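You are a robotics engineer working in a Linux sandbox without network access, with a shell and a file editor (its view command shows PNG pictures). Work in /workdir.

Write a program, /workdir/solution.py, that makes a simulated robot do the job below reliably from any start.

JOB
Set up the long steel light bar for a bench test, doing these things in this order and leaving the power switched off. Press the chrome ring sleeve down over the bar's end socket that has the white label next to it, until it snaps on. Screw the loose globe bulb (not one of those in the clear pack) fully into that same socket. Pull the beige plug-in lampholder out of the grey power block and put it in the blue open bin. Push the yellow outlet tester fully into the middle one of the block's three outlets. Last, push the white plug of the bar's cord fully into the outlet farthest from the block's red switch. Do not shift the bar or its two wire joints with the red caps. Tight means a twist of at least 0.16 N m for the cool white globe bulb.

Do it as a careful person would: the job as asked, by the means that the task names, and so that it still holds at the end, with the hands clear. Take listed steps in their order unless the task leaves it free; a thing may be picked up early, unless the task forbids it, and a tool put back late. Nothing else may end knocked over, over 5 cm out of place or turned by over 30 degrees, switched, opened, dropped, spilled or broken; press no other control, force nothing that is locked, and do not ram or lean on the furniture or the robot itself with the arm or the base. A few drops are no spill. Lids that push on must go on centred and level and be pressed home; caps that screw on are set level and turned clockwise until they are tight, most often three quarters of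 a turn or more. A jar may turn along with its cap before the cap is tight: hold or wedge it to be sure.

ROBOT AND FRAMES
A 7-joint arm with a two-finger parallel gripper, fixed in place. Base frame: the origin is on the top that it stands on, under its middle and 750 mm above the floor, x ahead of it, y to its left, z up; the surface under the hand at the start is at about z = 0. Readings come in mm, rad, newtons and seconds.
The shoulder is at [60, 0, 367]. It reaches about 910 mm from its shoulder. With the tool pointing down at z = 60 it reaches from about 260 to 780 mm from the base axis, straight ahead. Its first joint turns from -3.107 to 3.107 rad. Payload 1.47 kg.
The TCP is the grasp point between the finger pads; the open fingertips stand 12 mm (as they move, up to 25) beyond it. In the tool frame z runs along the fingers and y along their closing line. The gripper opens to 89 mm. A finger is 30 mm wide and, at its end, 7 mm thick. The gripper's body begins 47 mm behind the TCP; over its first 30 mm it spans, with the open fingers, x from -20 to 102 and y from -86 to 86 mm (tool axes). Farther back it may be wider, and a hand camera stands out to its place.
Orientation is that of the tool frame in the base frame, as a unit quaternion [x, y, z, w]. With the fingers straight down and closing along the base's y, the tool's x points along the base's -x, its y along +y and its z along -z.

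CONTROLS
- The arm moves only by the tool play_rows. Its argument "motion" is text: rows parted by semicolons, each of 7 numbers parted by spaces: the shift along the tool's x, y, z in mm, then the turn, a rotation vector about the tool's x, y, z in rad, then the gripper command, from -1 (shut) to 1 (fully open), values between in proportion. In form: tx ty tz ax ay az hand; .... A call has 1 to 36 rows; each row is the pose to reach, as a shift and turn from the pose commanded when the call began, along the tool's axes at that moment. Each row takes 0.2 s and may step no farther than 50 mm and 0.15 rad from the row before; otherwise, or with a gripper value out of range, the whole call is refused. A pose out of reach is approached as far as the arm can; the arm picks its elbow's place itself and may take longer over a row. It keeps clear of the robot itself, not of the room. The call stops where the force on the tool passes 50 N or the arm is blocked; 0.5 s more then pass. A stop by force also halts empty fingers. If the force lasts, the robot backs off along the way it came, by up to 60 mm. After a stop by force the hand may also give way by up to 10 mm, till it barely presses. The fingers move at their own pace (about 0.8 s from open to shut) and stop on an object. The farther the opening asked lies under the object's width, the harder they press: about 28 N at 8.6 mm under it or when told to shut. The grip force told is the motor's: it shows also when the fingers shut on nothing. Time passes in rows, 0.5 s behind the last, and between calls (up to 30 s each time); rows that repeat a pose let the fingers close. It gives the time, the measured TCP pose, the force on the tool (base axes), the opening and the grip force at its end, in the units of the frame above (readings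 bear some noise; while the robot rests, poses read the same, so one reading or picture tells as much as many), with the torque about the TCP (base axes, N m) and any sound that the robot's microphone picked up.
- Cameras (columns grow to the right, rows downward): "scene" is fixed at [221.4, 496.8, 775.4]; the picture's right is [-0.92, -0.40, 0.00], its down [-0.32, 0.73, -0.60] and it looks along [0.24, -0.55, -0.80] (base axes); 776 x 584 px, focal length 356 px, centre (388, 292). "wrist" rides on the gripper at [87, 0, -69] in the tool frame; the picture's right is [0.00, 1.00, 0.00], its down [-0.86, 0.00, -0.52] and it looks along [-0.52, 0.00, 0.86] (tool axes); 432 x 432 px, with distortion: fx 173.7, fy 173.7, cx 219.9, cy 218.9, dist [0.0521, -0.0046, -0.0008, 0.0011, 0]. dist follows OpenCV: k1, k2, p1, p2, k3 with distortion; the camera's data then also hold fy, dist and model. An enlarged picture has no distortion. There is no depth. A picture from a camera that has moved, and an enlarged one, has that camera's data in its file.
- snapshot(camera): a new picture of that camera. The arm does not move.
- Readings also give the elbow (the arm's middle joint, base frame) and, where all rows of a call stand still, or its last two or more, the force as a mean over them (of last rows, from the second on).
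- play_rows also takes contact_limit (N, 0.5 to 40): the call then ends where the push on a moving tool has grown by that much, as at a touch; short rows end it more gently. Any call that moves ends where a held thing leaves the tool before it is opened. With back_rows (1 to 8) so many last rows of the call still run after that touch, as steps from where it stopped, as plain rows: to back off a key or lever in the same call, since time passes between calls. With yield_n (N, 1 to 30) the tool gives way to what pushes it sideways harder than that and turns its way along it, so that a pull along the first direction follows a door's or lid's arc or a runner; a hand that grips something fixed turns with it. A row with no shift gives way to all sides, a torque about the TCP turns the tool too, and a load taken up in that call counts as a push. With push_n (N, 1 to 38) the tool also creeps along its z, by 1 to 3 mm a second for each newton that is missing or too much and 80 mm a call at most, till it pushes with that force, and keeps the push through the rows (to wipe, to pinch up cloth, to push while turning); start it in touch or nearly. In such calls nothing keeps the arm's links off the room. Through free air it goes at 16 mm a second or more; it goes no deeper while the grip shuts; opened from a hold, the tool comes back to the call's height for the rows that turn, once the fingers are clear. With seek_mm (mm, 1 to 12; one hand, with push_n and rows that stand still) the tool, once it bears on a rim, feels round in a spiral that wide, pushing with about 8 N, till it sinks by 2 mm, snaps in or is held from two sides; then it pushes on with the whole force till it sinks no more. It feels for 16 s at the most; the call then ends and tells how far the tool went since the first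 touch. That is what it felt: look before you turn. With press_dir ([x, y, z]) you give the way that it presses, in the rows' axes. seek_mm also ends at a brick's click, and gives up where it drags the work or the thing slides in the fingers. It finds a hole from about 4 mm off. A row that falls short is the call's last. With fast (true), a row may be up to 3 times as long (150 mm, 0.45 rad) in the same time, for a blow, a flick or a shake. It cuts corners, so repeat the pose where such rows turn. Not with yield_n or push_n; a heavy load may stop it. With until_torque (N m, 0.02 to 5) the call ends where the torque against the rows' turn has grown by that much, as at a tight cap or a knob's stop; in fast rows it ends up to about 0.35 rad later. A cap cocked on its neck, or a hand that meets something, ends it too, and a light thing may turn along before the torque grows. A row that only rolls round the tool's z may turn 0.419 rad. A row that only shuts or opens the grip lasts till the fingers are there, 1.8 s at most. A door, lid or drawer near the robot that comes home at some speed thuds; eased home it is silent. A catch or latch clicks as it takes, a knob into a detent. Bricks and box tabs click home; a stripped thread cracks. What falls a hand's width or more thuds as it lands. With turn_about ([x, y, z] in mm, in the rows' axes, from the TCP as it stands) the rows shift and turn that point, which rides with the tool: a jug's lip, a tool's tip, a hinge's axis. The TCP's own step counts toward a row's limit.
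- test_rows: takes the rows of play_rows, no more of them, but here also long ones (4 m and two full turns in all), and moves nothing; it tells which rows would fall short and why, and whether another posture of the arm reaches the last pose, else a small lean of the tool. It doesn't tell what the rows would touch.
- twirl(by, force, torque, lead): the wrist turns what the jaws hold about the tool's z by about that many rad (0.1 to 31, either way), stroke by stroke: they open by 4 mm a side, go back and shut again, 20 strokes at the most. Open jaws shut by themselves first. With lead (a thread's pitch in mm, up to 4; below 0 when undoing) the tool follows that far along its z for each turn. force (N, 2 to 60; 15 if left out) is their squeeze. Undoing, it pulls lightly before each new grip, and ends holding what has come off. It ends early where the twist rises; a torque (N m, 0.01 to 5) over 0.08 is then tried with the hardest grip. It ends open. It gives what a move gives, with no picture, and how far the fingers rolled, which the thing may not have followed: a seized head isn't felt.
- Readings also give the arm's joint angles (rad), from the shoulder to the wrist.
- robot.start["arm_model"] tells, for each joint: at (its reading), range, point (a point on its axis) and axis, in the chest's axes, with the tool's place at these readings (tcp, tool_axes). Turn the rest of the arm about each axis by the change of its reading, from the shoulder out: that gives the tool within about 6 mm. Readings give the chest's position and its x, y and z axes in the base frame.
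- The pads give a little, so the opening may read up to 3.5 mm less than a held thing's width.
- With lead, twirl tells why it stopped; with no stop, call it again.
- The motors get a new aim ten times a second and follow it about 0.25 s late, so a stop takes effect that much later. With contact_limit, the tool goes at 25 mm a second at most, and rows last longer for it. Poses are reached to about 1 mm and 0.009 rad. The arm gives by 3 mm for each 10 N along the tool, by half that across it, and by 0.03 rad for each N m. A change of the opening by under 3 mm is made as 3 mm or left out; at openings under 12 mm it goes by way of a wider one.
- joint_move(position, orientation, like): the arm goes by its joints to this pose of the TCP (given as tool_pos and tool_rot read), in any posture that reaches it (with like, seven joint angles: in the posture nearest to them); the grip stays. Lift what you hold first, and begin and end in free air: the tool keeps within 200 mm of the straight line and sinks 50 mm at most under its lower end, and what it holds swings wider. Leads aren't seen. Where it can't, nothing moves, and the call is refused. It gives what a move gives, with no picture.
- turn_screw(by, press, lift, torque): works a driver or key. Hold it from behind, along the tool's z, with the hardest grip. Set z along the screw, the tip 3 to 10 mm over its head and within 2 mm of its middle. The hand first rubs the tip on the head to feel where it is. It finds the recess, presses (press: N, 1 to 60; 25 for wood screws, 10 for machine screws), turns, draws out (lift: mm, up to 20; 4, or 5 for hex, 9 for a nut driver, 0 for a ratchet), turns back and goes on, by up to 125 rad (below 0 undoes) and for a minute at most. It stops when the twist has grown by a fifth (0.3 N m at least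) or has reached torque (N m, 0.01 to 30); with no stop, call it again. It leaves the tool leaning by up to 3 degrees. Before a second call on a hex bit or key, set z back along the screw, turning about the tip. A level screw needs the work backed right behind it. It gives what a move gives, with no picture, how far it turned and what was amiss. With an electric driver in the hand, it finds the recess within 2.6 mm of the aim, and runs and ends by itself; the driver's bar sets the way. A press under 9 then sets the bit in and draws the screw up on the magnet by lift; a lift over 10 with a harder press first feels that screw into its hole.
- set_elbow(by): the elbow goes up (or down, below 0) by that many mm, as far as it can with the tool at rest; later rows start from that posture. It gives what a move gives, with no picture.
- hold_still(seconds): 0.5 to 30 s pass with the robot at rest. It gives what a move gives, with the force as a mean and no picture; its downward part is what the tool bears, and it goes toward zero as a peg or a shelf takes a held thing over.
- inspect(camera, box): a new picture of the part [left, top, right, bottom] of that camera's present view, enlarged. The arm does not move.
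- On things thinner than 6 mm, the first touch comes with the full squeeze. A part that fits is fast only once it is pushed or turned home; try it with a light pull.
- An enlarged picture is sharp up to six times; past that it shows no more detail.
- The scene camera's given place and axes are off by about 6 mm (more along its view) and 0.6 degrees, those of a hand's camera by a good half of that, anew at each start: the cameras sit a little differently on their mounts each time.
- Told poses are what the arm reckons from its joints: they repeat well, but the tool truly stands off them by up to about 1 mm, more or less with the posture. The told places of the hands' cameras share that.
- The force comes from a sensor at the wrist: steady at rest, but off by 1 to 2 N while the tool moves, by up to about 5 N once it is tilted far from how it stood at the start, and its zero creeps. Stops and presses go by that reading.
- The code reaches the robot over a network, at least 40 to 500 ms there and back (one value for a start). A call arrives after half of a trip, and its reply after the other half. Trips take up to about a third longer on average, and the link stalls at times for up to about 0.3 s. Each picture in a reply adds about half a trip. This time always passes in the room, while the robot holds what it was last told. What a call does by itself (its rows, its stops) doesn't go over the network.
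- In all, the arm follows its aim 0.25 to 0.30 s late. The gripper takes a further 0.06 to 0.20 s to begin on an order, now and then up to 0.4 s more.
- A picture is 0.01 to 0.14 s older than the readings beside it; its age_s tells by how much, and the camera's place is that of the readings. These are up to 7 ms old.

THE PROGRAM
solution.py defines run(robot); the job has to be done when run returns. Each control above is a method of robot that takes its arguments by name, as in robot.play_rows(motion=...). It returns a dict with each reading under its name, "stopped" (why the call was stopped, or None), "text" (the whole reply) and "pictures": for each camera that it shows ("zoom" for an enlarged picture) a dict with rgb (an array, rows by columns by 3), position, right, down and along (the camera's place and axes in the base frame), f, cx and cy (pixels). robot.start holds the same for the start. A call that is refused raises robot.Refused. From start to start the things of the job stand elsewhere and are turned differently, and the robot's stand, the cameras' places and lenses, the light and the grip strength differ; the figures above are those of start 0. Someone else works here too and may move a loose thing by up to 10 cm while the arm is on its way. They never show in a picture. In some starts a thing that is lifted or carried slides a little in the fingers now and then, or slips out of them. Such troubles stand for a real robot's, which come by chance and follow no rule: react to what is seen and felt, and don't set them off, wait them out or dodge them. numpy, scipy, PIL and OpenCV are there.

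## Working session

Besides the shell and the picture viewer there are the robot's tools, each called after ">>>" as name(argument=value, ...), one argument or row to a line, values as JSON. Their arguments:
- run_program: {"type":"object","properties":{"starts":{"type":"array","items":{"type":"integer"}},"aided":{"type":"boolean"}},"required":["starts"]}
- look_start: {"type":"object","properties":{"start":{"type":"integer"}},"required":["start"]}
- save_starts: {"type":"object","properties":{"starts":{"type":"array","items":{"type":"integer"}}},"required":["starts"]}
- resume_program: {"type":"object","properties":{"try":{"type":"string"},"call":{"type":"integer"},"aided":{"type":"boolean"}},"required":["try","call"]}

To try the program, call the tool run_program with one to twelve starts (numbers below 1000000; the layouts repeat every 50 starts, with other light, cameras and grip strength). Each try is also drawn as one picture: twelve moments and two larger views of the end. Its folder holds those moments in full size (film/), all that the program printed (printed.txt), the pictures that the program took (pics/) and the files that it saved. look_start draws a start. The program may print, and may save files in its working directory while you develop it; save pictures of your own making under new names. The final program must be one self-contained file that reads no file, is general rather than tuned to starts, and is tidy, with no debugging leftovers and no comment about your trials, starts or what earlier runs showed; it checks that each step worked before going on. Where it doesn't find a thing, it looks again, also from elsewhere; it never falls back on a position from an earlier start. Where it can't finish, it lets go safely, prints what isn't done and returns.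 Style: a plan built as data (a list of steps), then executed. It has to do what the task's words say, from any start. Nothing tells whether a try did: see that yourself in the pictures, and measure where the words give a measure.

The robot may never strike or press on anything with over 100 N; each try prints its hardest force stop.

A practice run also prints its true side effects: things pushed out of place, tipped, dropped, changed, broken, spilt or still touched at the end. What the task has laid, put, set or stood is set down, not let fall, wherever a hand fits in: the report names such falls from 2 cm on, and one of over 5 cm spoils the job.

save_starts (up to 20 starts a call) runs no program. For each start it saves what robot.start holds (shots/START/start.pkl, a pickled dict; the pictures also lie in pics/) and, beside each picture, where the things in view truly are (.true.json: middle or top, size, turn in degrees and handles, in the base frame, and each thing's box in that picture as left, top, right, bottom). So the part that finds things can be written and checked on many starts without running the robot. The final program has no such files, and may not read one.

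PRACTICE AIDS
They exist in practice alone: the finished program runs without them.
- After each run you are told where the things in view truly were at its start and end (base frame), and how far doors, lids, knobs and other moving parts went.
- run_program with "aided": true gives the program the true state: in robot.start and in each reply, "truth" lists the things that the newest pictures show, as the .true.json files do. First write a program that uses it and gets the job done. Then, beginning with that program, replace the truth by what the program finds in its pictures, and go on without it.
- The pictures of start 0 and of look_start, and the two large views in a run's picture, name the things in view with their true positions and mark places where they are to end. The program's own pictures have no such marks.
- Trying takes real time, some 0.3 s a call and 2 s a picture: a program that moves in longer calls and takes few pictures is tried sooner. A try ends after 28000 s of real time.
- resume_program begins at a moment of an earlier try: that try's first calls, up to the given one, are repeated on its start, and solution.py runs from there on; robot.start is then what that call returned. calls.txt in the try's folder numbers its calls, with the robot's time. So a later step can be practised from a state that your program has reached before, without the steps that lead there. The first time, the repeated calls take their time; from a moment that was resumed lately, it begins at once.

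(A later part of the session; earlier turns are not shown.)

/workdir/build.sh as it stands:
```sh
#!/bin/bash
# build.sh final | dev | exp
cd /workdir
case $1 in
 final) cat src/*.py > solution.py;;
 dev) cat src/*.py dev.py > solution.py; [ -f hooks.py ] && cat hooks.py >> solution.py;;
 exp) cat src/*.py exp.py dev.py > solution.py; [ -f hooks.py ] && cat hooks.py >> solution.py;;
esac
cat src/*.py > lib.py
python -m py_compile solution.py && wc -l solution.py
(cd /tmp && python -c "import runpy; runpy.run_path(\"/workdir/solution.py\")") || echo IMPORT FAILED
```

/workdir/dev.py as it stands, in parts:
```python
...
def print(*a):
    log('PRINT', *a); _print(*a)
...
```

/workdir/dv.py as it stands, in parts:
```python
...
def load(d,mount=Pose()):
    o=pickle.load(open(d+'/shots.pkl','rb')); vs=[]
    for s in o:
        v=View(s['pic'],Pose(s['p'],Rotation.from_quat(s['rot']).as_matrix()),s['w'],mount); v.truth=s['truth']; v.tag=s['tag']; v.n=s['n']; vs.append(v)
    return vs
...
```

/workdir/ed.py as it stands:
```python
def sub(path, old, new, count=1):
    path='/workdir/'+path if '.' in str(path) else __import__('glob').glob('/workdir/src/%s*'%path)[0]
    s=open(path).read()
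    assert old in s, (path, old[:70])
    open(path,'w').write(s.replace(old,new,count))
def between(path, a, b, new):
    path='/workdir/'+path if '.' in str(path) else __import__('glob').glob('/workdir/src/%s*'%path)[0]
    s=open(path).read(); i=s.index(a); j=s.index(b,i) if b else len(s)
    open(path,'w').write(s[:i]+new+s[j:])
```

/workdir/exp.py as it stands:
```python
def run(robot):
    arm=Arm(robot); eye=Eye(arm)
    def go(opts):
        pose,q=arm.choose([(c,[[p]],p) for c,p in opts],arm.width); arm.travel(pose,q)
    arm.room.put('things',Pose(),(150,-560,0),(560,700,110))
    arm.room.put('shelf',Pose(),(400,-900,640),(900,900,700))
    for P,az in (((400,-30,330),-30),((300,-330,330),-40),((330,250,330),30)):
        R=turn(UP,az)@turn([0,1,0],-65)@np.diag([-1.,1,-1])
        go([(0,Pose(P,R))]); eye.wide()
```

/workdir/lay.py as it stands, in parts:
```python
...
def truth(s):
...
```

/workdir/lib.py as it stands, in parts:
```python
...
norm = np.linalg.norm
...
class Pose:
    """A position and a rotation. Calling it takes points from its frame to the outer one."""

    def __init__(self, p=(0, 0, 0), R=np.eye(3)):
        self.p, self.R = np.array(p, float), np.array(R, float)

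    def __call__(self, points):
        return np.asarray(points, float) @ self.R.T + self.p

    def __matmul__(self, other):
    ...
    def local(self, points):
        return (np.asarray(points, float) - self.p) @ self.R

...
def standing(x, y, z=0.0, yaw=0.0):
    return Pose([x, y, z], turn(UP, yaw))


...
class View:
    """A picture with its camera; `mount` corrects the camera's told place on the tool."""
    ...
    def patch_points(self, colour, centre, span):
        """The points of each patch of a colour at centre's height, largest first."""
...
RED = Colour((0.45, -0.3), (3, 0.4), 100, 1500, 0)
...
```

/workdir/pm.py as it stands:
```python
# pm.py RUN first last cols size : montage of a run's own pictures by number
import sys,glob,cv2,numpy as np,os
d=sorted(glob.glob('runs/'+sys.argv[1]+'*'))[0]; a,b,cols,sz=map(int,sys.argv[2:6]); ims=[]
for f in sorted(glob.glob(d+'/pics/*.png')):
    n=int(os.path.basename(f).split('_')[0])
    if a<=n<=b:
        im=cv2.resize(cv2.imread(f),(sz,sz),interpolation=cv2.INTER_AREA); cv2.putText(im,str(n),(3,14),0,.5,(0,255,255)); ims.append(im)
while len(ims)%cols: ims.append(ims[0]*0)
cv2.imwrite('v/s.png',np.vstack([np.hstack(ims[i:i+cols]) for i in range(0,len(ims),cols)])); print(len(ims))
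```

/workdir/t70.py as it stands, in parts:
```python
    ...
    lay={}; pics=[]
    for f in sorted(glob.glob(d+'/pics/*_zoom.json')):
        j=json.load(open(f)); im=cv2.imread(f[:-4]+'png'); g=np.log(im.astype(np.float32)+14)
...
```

```bash
cd /workdir && python pm.py 108_start754 326 548 6 216; cat lay.py | head -30; sed -n 1,40p dev.py | cut -c1-170; cat res.py | head -30; cat hooks_last.txt
```

```text
30
import glob,json,pickle,numpy as np
from lib import *
np.set_printoptions(precision=1,suppress=True,linewidth=200)
class R: Refused=RuntimeError
def truth(s):
    T={}
    for f in glob.glob(f'shots/{s}/pics/*.true.json'):
        j=json.load(open(f)); j=j if isinstance(j,list) else j.get('things',j)
        for t in j:
            if 'centre' in t: T[t['name']]=t
    ref={'fourth lampholder':(279,203),'middle bench outlet':(240,-245),'voltage pen':(335,-250),'mounting crossbar':(375,210),'vanity light bar':(257,419)}
    d=[np.array(T[k]['centre'][:2])-v for k,v in ref.items() if k in T]
    return T,np.r_[(np.median(d,axis=0)/5).round()*5,0]
def job(s):
    T,o=truth(s); r=R(); r.start=pickle.load(open(f'shots/{s}/start.pkl','rb')); j=Job(r)
    j.room.put("shelf", Pose(), (400, -900, 640), (900, 250, 900))
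    j.set_block(Pose(o+[240,-245,40])); j.set_bar(standing(*(o+[279,203,41.5]),6))
    b=T.get('parts bin'); j.T,j.o=T,o
    if b: j.note(BIN,standing(*b['centre'][:2],75,b['yaw']))
    return j
if __name__=='__main__':
    for s in range(35):
        T,o=truth(s); b=T.get('parts bin')
        print((s,*(np.array(b['centre'][:2])-o[:2]-[240,-245]).astype(int).tolist(),int(b['yaw'])%180) if b else s,end=' ')


# ================================================================ development only
import pickle as _pickle, time as _time, traceback as _tb, base64 as _b64, zlib as _zlib
np.set_printoptions(precision=1, suppress=True, linewidth=220)
_LOG = open('log.txt', 'w'); _SHOTS = []; _T0 = _time.process_time(); _print = print
SCENE = True; RESUME = None; FIRST = 0; LAST = 99; _STATES = {}
def log(*a):
    _LOG.write(' '.join(str(x) for x in a) + '\n'); _LOG.flush()
def print(*a):
    log('PRINT', *a); _print(*a)
def _caller():
    return '>'.join(f.name for f in _tb.extract_stack()[:-2] if f.name not in ('<module>', 'run', '_run', 'call', 'play', 'wrap', '<lambda>', 'view_of', 'carry_out', '_ca
class Recorder:
    def __init__(s, robot):
        s._r = robot; s.start = robot.start; s.Refused = robot.Refused; s.n = 0; s.last = robot.start; s.truth = None
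    def __getattr__(s, name):
        def call(**kw):
            s.n += 1
            try: r = getattr(s._r, name)(**kw)
            except s.Refused as e:
                log('#%d' % s.n, name, 'REFUSED', e, _caller(), kw.get('like')); raise
            known = ('time', 'tool_', 'contact_force', 'moment', 'gripper_w', 'finger_f', 'joint angles', 'elbow', 'joints allow', 'chest', 'truth', 'mean force', 'stops 
            extra = [l[:150] for l in r['text'].split('\n') if l and not l.startswith(known)]
            if name in ('inspect', 'snapshot'):
                pic = list(r['pictures'].values())[-1]; s.truth = r.get('truth')
                _SHOTS.append(dict(n=s.n, tag=_caller(), pic=pic, p=s.last['tool_pos'], rot=s.last['tool_rot'], w=s.last['gripper_width'], truth=r.get('truth'), fits=[], 
                log('#%d' % s.n, 'pic', len(_SHOTS) - 1, _caller())
                caps = [(t['name'][:5], t['centre'][:2]) for t in r.get('truth') or [] if ('splice' in t['name'] or 'vanity' in t['name']) and 'centre' in t]
                ref = dict(white=(-67, 630), black=(-54.5, 656), vanit=(17, 664))
                if caps and _JOB[0].bar is not None and _STATES and max(_STATES) >= 9: log('   CAPS', *sorted('%s %s' % (n, (np.array(c) - (_JOB[0].block.p[:2] / 5).round
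            elif 'tool_pos' in r:
                s.last = r
                log('#%d' % s.n, name[:5], _caller(), 't%.0f' % r['time'], np.array(r['tool_pos']), 'F', np.array(r['contact_force']), 'M', r['moment'], 'w', r['gripper_w
            else: log('#%d' % s.n, name, r['text'])
            return r
        return call
_NAMES = dict(SLEEVE='chrome socket sleeve', BULB='cool white globe bulb', LAMPHOLDER='plug-in lampholder', BIN='parts bin', TESTER='outlet tester', PLUG='extension cord 
def _oname(o):
    for k, v in globals().items():
# res.py RUNDIR STEP [LAST]  -> hooks.py
import sys,pickle,zlib,base64,glob
d=sorted(glob.glob('runs/'+sys.argv[1]+'*'))[0]; i=int(sys.argv[2]); S=pickle.load(open(d+'/states.pkl','rb'))[i]
open('hooks.py','w').write('RESUME=%r\nFIRST=%d\nLAST=%s\n'%(base64.b64encode(zlib.compress(pickle.dumps(S))),i,sys.argv[3] if len(sys.argv)>3 else 99))
print(d,'call',S['n'])
LAST=6
```

View /workdir/v/s.png

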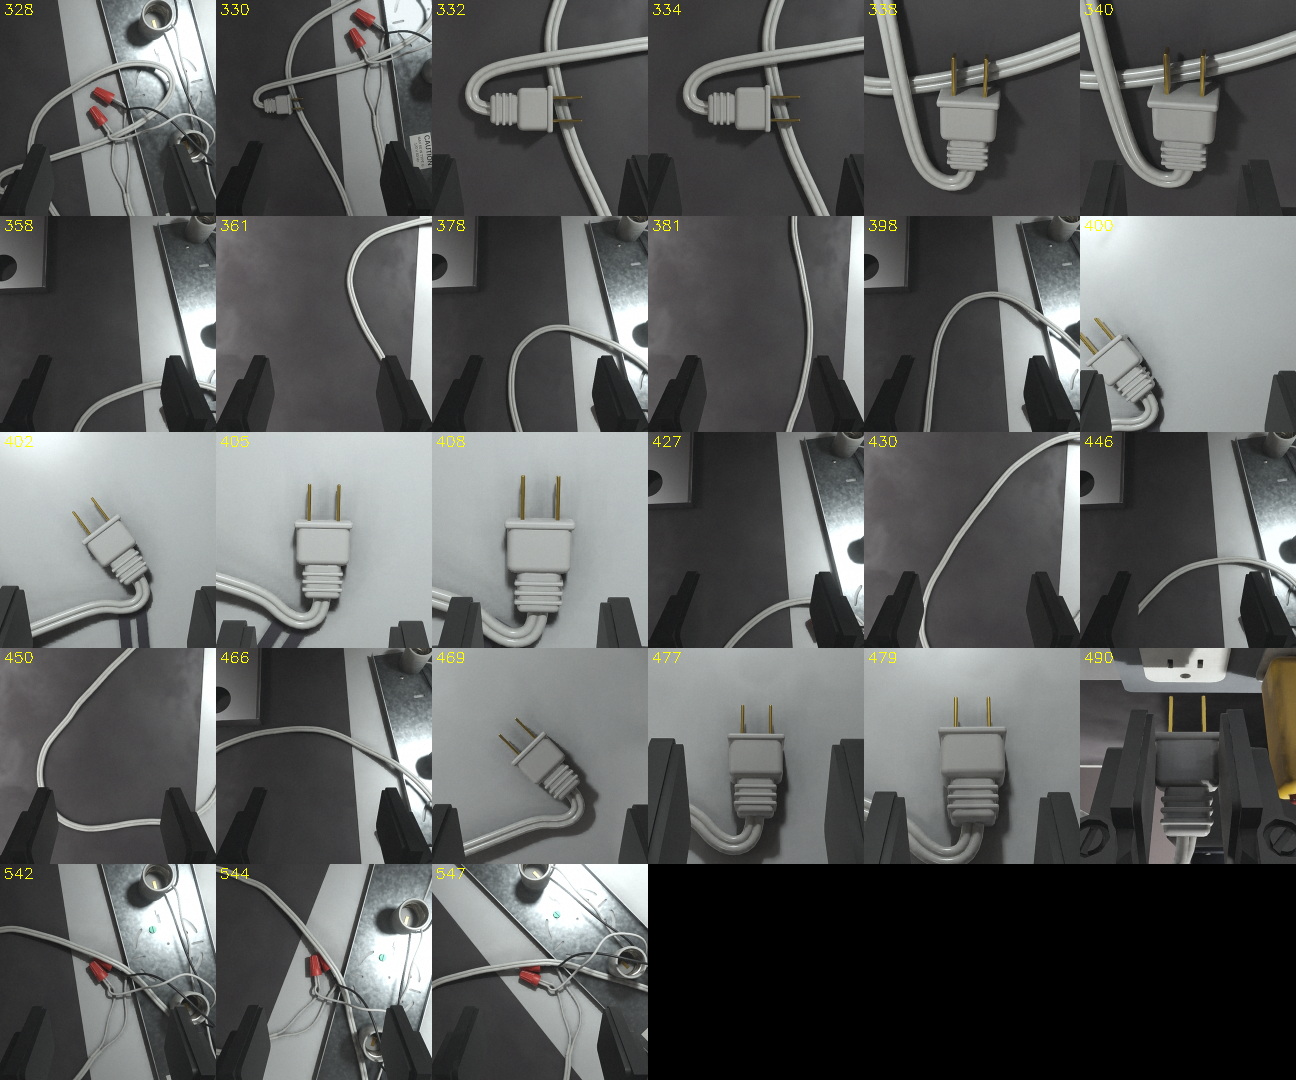

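```bash
cd /workdir && sed -n 1,60p src/3_eye.py | cut -c1-130; grep -n "^Colour" -B2 -A3 src/*.py | cut -c1-170; python - <<'E'
from lay import *
out={}
for s in range(50):
    try:
        T,o=truth(s); out.setdefault(tuple(o[:2].astype(int).tolist()),[]).append(s)
    except Exception as e: out.setdefault('?',[]).append(s)
for k,v in out.items(): print(k,v)
E
```

```text
# ---------------------------------------------------------------- outlines
# A part of an outline takes camera places (n, 3) in the thing's frame and gives
# edge points (n, m, 3), the edges' directions there and which of them count.

def drawn(points, directions):
    def part(eyes):
        shape = (len(eyes), len(points), 3)
        return np.broadcast_to(points, shape), np.broadcast_to(directions, shape), np.ones(shape[:2], bool)
    return part


def segment(a, b, count):
    points = np.linspace(a, b, 2 * count + 1)[1::2]
    return drawn(points, np.tile(unit(np.subtract(b, a)), (count, 1)))


def ring(centre, radius, count):
    outward = np.array([level(angle) for angle in np.arange(count) * 360 / count])
    return drawn(centre + radius * outward, np.cross(UP, outward))


def rectangle(centre, half_x, half_y, count, corner=0.0):
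    """The four sides of a level rectangle, short of its rounded corners."""
    x, y = half_x - corner, half_y - corner
    return [segment(np.add(centre, a), np.add(centre, b), count) for side in (1, -1) for a, b in (
        ((side * half_x, -y, 0), (side * half_x, y, 0)), ((-x, side * half_y, 0), (x, side * half_y, 0)))]


def ball(radius, count):
    angles = (np.arange(count) * 2 * np.pi / count)[:, None]

    def part(eyes):
        distance = np.maximum(norm(eyes, axis=1), 1.1 * radius)[:, None, None]
        toward = eyes[:, None] / distance
        u = unit(np.cross(toward, [0.1, 1, 0]))
        outward = u * np.cos(angles) + np.cross(toward, u) * np.sin(angles)
        near = radius / distance
        points = radius * (near * toward + np.sqrt(1 - near ** 2) * outward)
        return points, np.cross(toward, outward), np.ones(points.shape[:2], bool)
    return part


def brick(low, high, rounding, spacing):
    """The silhouette of a box with rounded edges; a rod is a box that is all rounding."""
    low, high = np.add(low, rounding), np.subtract(high, rounding)
    points, directions, faces = [], [], []
    for axis in np.nonzero(high - low > 1)[0]:
        others = np.eye(3)[[axis - 1, axis - 2]]
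        for signs in grid((1, -1), (1, -1)):
            normals = others * signs[:, None]
            count = max(1, round((high - low)[axis] / spacing))
            for place in np.linspace(low[axis], high[axis], 2 * count + 1)[1::2]:
                point = np.where(normals.sum(axis=0) > 0, high, low)
                point[axis] = place
                points.append(point), directions.append(np.eye(3)[axis]), faces.append(normals)
    points, directions, faces = np.array(points), np.array(directions), np.array(faces)

    def part(eyes):
src/4_things.py-13-
src/4_things.py-14-# Bounds of log(red / green) and log(green / blue), of a patch's area, and the gap that it bridges.
src/4_things.py:15:Colour = namedtuple("Colour", "low high least most gap")
src/4_things.py-16-RED = Colour((0.45, -0.3), (3, 0.4), 100, 1500, 0)
src/4_things.py-17-YELLOW = Colour((0.02, 0.3), (0.55, 3), 150, 5000, 6)
src/4_things.py-18-BLUE = Colour((-3, -3), (-0.05, -0.2), 4000, 50000, 4)
(0, 0) [0, 1, 3, 5, 13, 15, 19, 20, 21, 22, 25, 28, 29, 32, 33]
(0, 400) [2, 4, 12, 17]
(0, 50) [6, 8, 10, 11, 14, 18, 23, 27, 30, 34]
(0, -50) [7, 31]
(-50, 50) [9, 24]
(-50, 0) [16, 26]
(-9223372036854775808, 0) [35, 36, 37, 38, 39, 40, 41, 42, 43, 44, 45, 46, 47, 48, 49]
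numpy/_core/fromnumeric.py:3860: RuntimeWarning: Mean of empty slice.
  return _methods._mean(a, axis=axis, dtype=dtype,
numpy/_core/_methods.py:144: RuntimeWarning: invalid value encountered in scalar divide
  ret = ret.dtype.type(ret / rcount)
<stdin>:5: RuntimeWarning: invalid value encountered in cast
```

```bash
cd /workdir && grep -n "^class View" -A 32 src/3_eye.py | cut -d- -f2- | cut -c1-130; cat > t71.py <<'E'
# area and extent of the red caps in the cap pictures of runs
import sys,glob,json,os,cv2,numpy as np
from lib import *
for d in sorted(sum((glob.glob('runs/'+a+'*') for a in sys.argv[1:]),[])):
    row=[]
    for f in sorted(glob.glob(d+'/pics/*_zoom.json')):
        j=json.load(open(f))
        if abs(j['f']*130/280/216-1)>0.3: continue
        im=cv2.imread(f[:-4]+'png'); g=np.log(im.astype(np.float32)+14)
        red=(g[...,2]-g[...,1]>0.5)&(np.abs(g[...,1]-g[...,0])<0.4)
        if red.sum()<150: continue
        p,R=np.array(j['position']),np.array([j['right'],j['down'],j['along']]); v,u=np.nonzero(red)
        ray=np.c_[(u+.5-j['cx'])/j['f'],(v+.5-j['cy'])/j['f'],np.ones(len(u))]@R; P=p+ray*((8-p[2])/ray[:,2:])
        c=p+R[2]*((8-p[2])/R[2,2]); m=np.median(P,axis=0)
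        if not(m[1]>300 and np.linalg.norm(m-c)<45): continue
        pic=dict(j,rgb=im[...,::-1].copy())
        view=View(pic)
        caps=view.patch_points(RED,c,110)[:2]
        if not caps: row.append('none'); continue
        bar=standing(0,0,0,6); k=np.percentile(bar.local(np.vstack(caps))[:,:2],(3,97),axis=0)
        row.append('%s:%s/%.0f'%(os.path.basename(f)[:3],'+'.join('%.0f'%(len(x)*.55**2) for x in caps),norm(k[1]-k[0])))
    print(d[5:],*row)
E
python t71.py 108 106 2>&1 | cut -c1-230
```

```text
87:class View:
    """A picture with its camera; `mount` corrects the camera's told place on the tool."""

    def __init__(self, picture, tool, width, mount):
        self.rgb, self.tool, self.width = picture["rgb"], tool, width
        axes = np.column_stack([picture["right"], picture["down"], picture["along"]])
        self.told = tool.inverse() @ Pose(picture["position"], axes)
        self.focal = np.array([picture["f"], picture.get("fy", picture["f"])])
        self.centre = np.array([picture["cx"], picture["cy"]]) - 0.5
        self.distortion = np.array(picture.get("dist", np.zeros(5)), float)
        self.set_mount(mount)
        self.clear = self.clear_of_hand()
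        self.fields = {}

    def set_mount(self, mount):
        self.camera = self.tool @ mount @ self.told

    def project(self, points):
        """Pixel places of points; those behind the camera land far outside."""
        local = self.camera.local(points)
        depth = np.maximum(local[..., 2], 1e-3)
        x, y = np.clip(local[..., 0] / depth, -2, 2), np.clip(local[..., 1] / depth, -2, 2)
        k1, k2, p1, p2, _ = self.distortion
        r = x * x + y * y
        gain = 1 + k1 * r + k2 * r * r
        return self.centre + self.focal * np.stack([x * gain + 2 * p1 * x * y + p2 * (r + 2 * x * x),
                                                    y * gain + 2 * p2 * x * y + p1 * (r + 2 * y * y)], axis=-1)

    def clear_of_hand(self):
        """1 where the picture shows the room, 0 where the gripper is in the way."""
        clear = np.ones(self.rgb.shape[:2], np.float32)
        half, tip = self.width / 2, tip_length(self.width)
        pieces = [grid((-30, 28), (-62, 62), (-70, -46))]
Traceback (most recent call last):
  File "/workdir/t71.py", line 17, in <module>
    view=View(pic)
TypeError: View.__init__() missing 3 required positional arguments: 'tool', 'width', and 'mount'
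```

```bash
cd /workdir && sed -i 's/view=View(pic)/view=View(pic,Pose(),60,Pose()); view.clear[:]=1/' t71.py && python t71.py 108 106 2>&1 | cut -c1-230
```

```text
106_start45 390:283+279/49 596:617/37 613:612/37 631:617/38 633:616/38
106_start46 388:282+280/49 599:570/37 616:580/38 632:577/39 634:578/39
106_start47 396:280+280/49 606:541/36 608:539/36
106_start48 362:272+270/49 569:590/37 587:594/38 604:582/39 606:588/39
106_start49 437:271+269/48 713:523/35 734:543/37 756:550/39 777:529/38 779:530/38
106_start736 398:268+268/49 613:476/33 615:478/33
106_start738 468:278+277/50 727:541/38 753:541/38 773:550/38 795:546/38 815:556/38 837:559/38
106_start739 365:252+247/46 579:540/35 597:542/35 614:545/36 616:541/36
106_start743 497:267+267/48 761:190+159/39 781:206+172/39 802:213+166/40 821:212+180/42 843:245+152/40 864:301+118/40
106_start744 505:281+277/49 778:602/37 800:608/38 821:610/39 823:608/39
108_start751 404:276+275/48 614:555/36 631:570/38 647:289+265/40 664:287+267/41 666:286+266/41
108_start754 328:273+268/49 542:417/31 544:425/31 547:420/31 550:415/31 552:422/31 555:419/31 558:416/31 561:419/31 564:408/31 567:413/31 569:427/31 572:417/31
108_start757 364:298+294/50 610:567/36 613:567/36
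108_start760 374:261+259/47 582:564/36 599:560/36 617:558/38 619:561/38
108_start763 350:290+286/50 562:612/38 579:630/38 595:625/40 597:630/40
108_start766 353:301+299/50 560:568/36 577:585/38 579:584/38
108_start769 366:287+282/49 582:597/37 599:613/38 615:613/39 632:613/41 634:613/41
108_start772 356:286+281/49 568:565/36 585:588/37 601:593/41 617:291+272/43 620:291+270/43
108_start775 356:271+270/48 567:563/36 584:575/37 600:573/38 602:572/38
108_start778 407:286+284/49 617:613/38 633:629/39 650:619/42 652:623/42
```

```bash
cd /workdir && sed -n 1,32p src/1_*.py | cut -c1-130; cat > t72.py <<'E'
exec(open('t71.py').read().replace("row.append('%s:%s/%.0f'%(os.path.basename(f)[:3],'+'.join('%.0f'%(len(x)*.55**2) for x in caps),norm(k[1]-k[0])))",
"row.append('%s/%.0f'%('+'.join('%.0f'%ConvexHull(x[:,:2]).volume for x in caps),ConvexHull(np.vstack(caps)[:,:2]).volume))").replace("from lib import *","from lib import *\nfrom scipy.spatial import ConvexHull"))
E
python t72.py 108 106 | cut -c1-200
```

```text
"""Sets up a steel light bar for a bench test.

The hand camera finds every thing; the arm then works through the list of
steps in build_plan(). Lengths are in mm, forces in N and named angles in
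degrees. All places are in the base frame unless a thing's own frame is named.
"""
import itertools
from collections import namedtuple
from contextlib import contextmanager, suppress
from functools import lru_cache, partial

import cv2
import numpy as np
from scipy import ndimage, optimize
from scipy.spatial.transform import Rotation

UP = np.array([0.0, 0.0, 1.0])
norm = np.linalg.norm


class Trouble(Exception):
    """Something did not go as it should; the step may be tried again."""


class OutOfReach(Trouble):
    """The arm has no way to a pose."""


class Moved(Trouble):
    """A thing is not where it was seen."""


106_start45 285+279/938 646/646 651/651 677/677 677/677
106_start46 281+280/905 617/617 643/643 681/681 681/681
106_start47 278+280/911 590/590 590/590
106_start48 272+269/901 634/634 656/656 686/686 685/685
106_start49 267+269/872 565/565 617/617 670/670 640/640 635/635
106_start736 268+268/897 500/500 502/502
106_start738 274+277/932 615/615 625/625 643/643 633/633 642/642 651/651
106_start739 255+243/824 572/572 584/584 615/615 611/611
106_start743 267+266/888 191+163/598 208+171/618 221+166/624 212+182/665 270+151/630 343+118/662
106_start744 283+275/909 640/640 666/666 696/696 697/697
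108_start751 275+276/894 595/595 637/637 287+266/693 287+267/732 288+268/732
108_start754 278+268/896 448/448 448/448 446/446 442/442 450/450 448/448 443/443 452/452 435/435 438/438 451/451 447/447
108_start757 297+296/971 608/608 611/611
108_start760 258+261/863 606/606 610/610 647/647 642/642
108_start763 292+288/963 649/649 679/679 721/721 723/723
108_start766 300+300/965 623/623 667/667 662/662
108_start769 285+281/925 642/642 656/656 698/698 743/743 743/743
108_start772 286+277/932 599/599 628/628 706/706 294+273/774 293+269/768
108_start775 268+270/876 606/606 627/627 650/650 650/650
108_start778 284+285/930 658/658 686/686 767/767 757/757
```

```bash
cd /workdir && python - <<'E'
from ed import sub
sub(1,"from scipy import ndimage, optimize\n","from scipy import ndimage, optimize\nfrom scipy.spatial import ConvexHull\n")
sub(6,"""                corners = np.percentile(self.bar.local(np.vstack(caps))[:, :2], (3, 97), axis=0)
                if norm(corners[1] - corners[0]) > 32:      # more than one cap's length
                    return corners
""","""                red = self.bar.local(np.vstack(caps))[:, :2]
                if ConvexHull(red).volume > 1.3 * CAP_AREA:     # both show, though the cord may hide a part
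                    return np.percentile(red, (3, 97), axis=0)
""")
sub(6,"CAP_SHIFT = 20.0 ","CAP_AREA = 280.0            # square mm that one red cap covers\nCAP_SHIFT = 20.0 ")
E
diff -r src src_v7; ./build.sh final; awk 'length>120' solution.py | wc -l
```

```text
diff -r src/1_geometry.py src_v7/1_geometry.py
15d14
< from scipy.spatial import ConvexHull
diff -r src/6_job.py src_v7/6_job.py
80d79
< CAP_AREA = 280.0            # square mm that one red cap covers
422,424c421,423
<                 red = self.bar.local(np.vstack(caps))[:, :2]
<                 if ConvexHull(red).volume > 1.3 * CAP_AREA:     # both show, though the cord may hide a part
<                     return np.percentile(red, (3, 97), axis=0)
---
>                 corners = np.percentile(self.bar.local(np.vstack(caps))[:, :2], (3, 97), axis=0)
>                 if norm(corners[1] - corners[0]) > 32:      # more than one cap's length
>                     return corners
2064 solution.py
0
```

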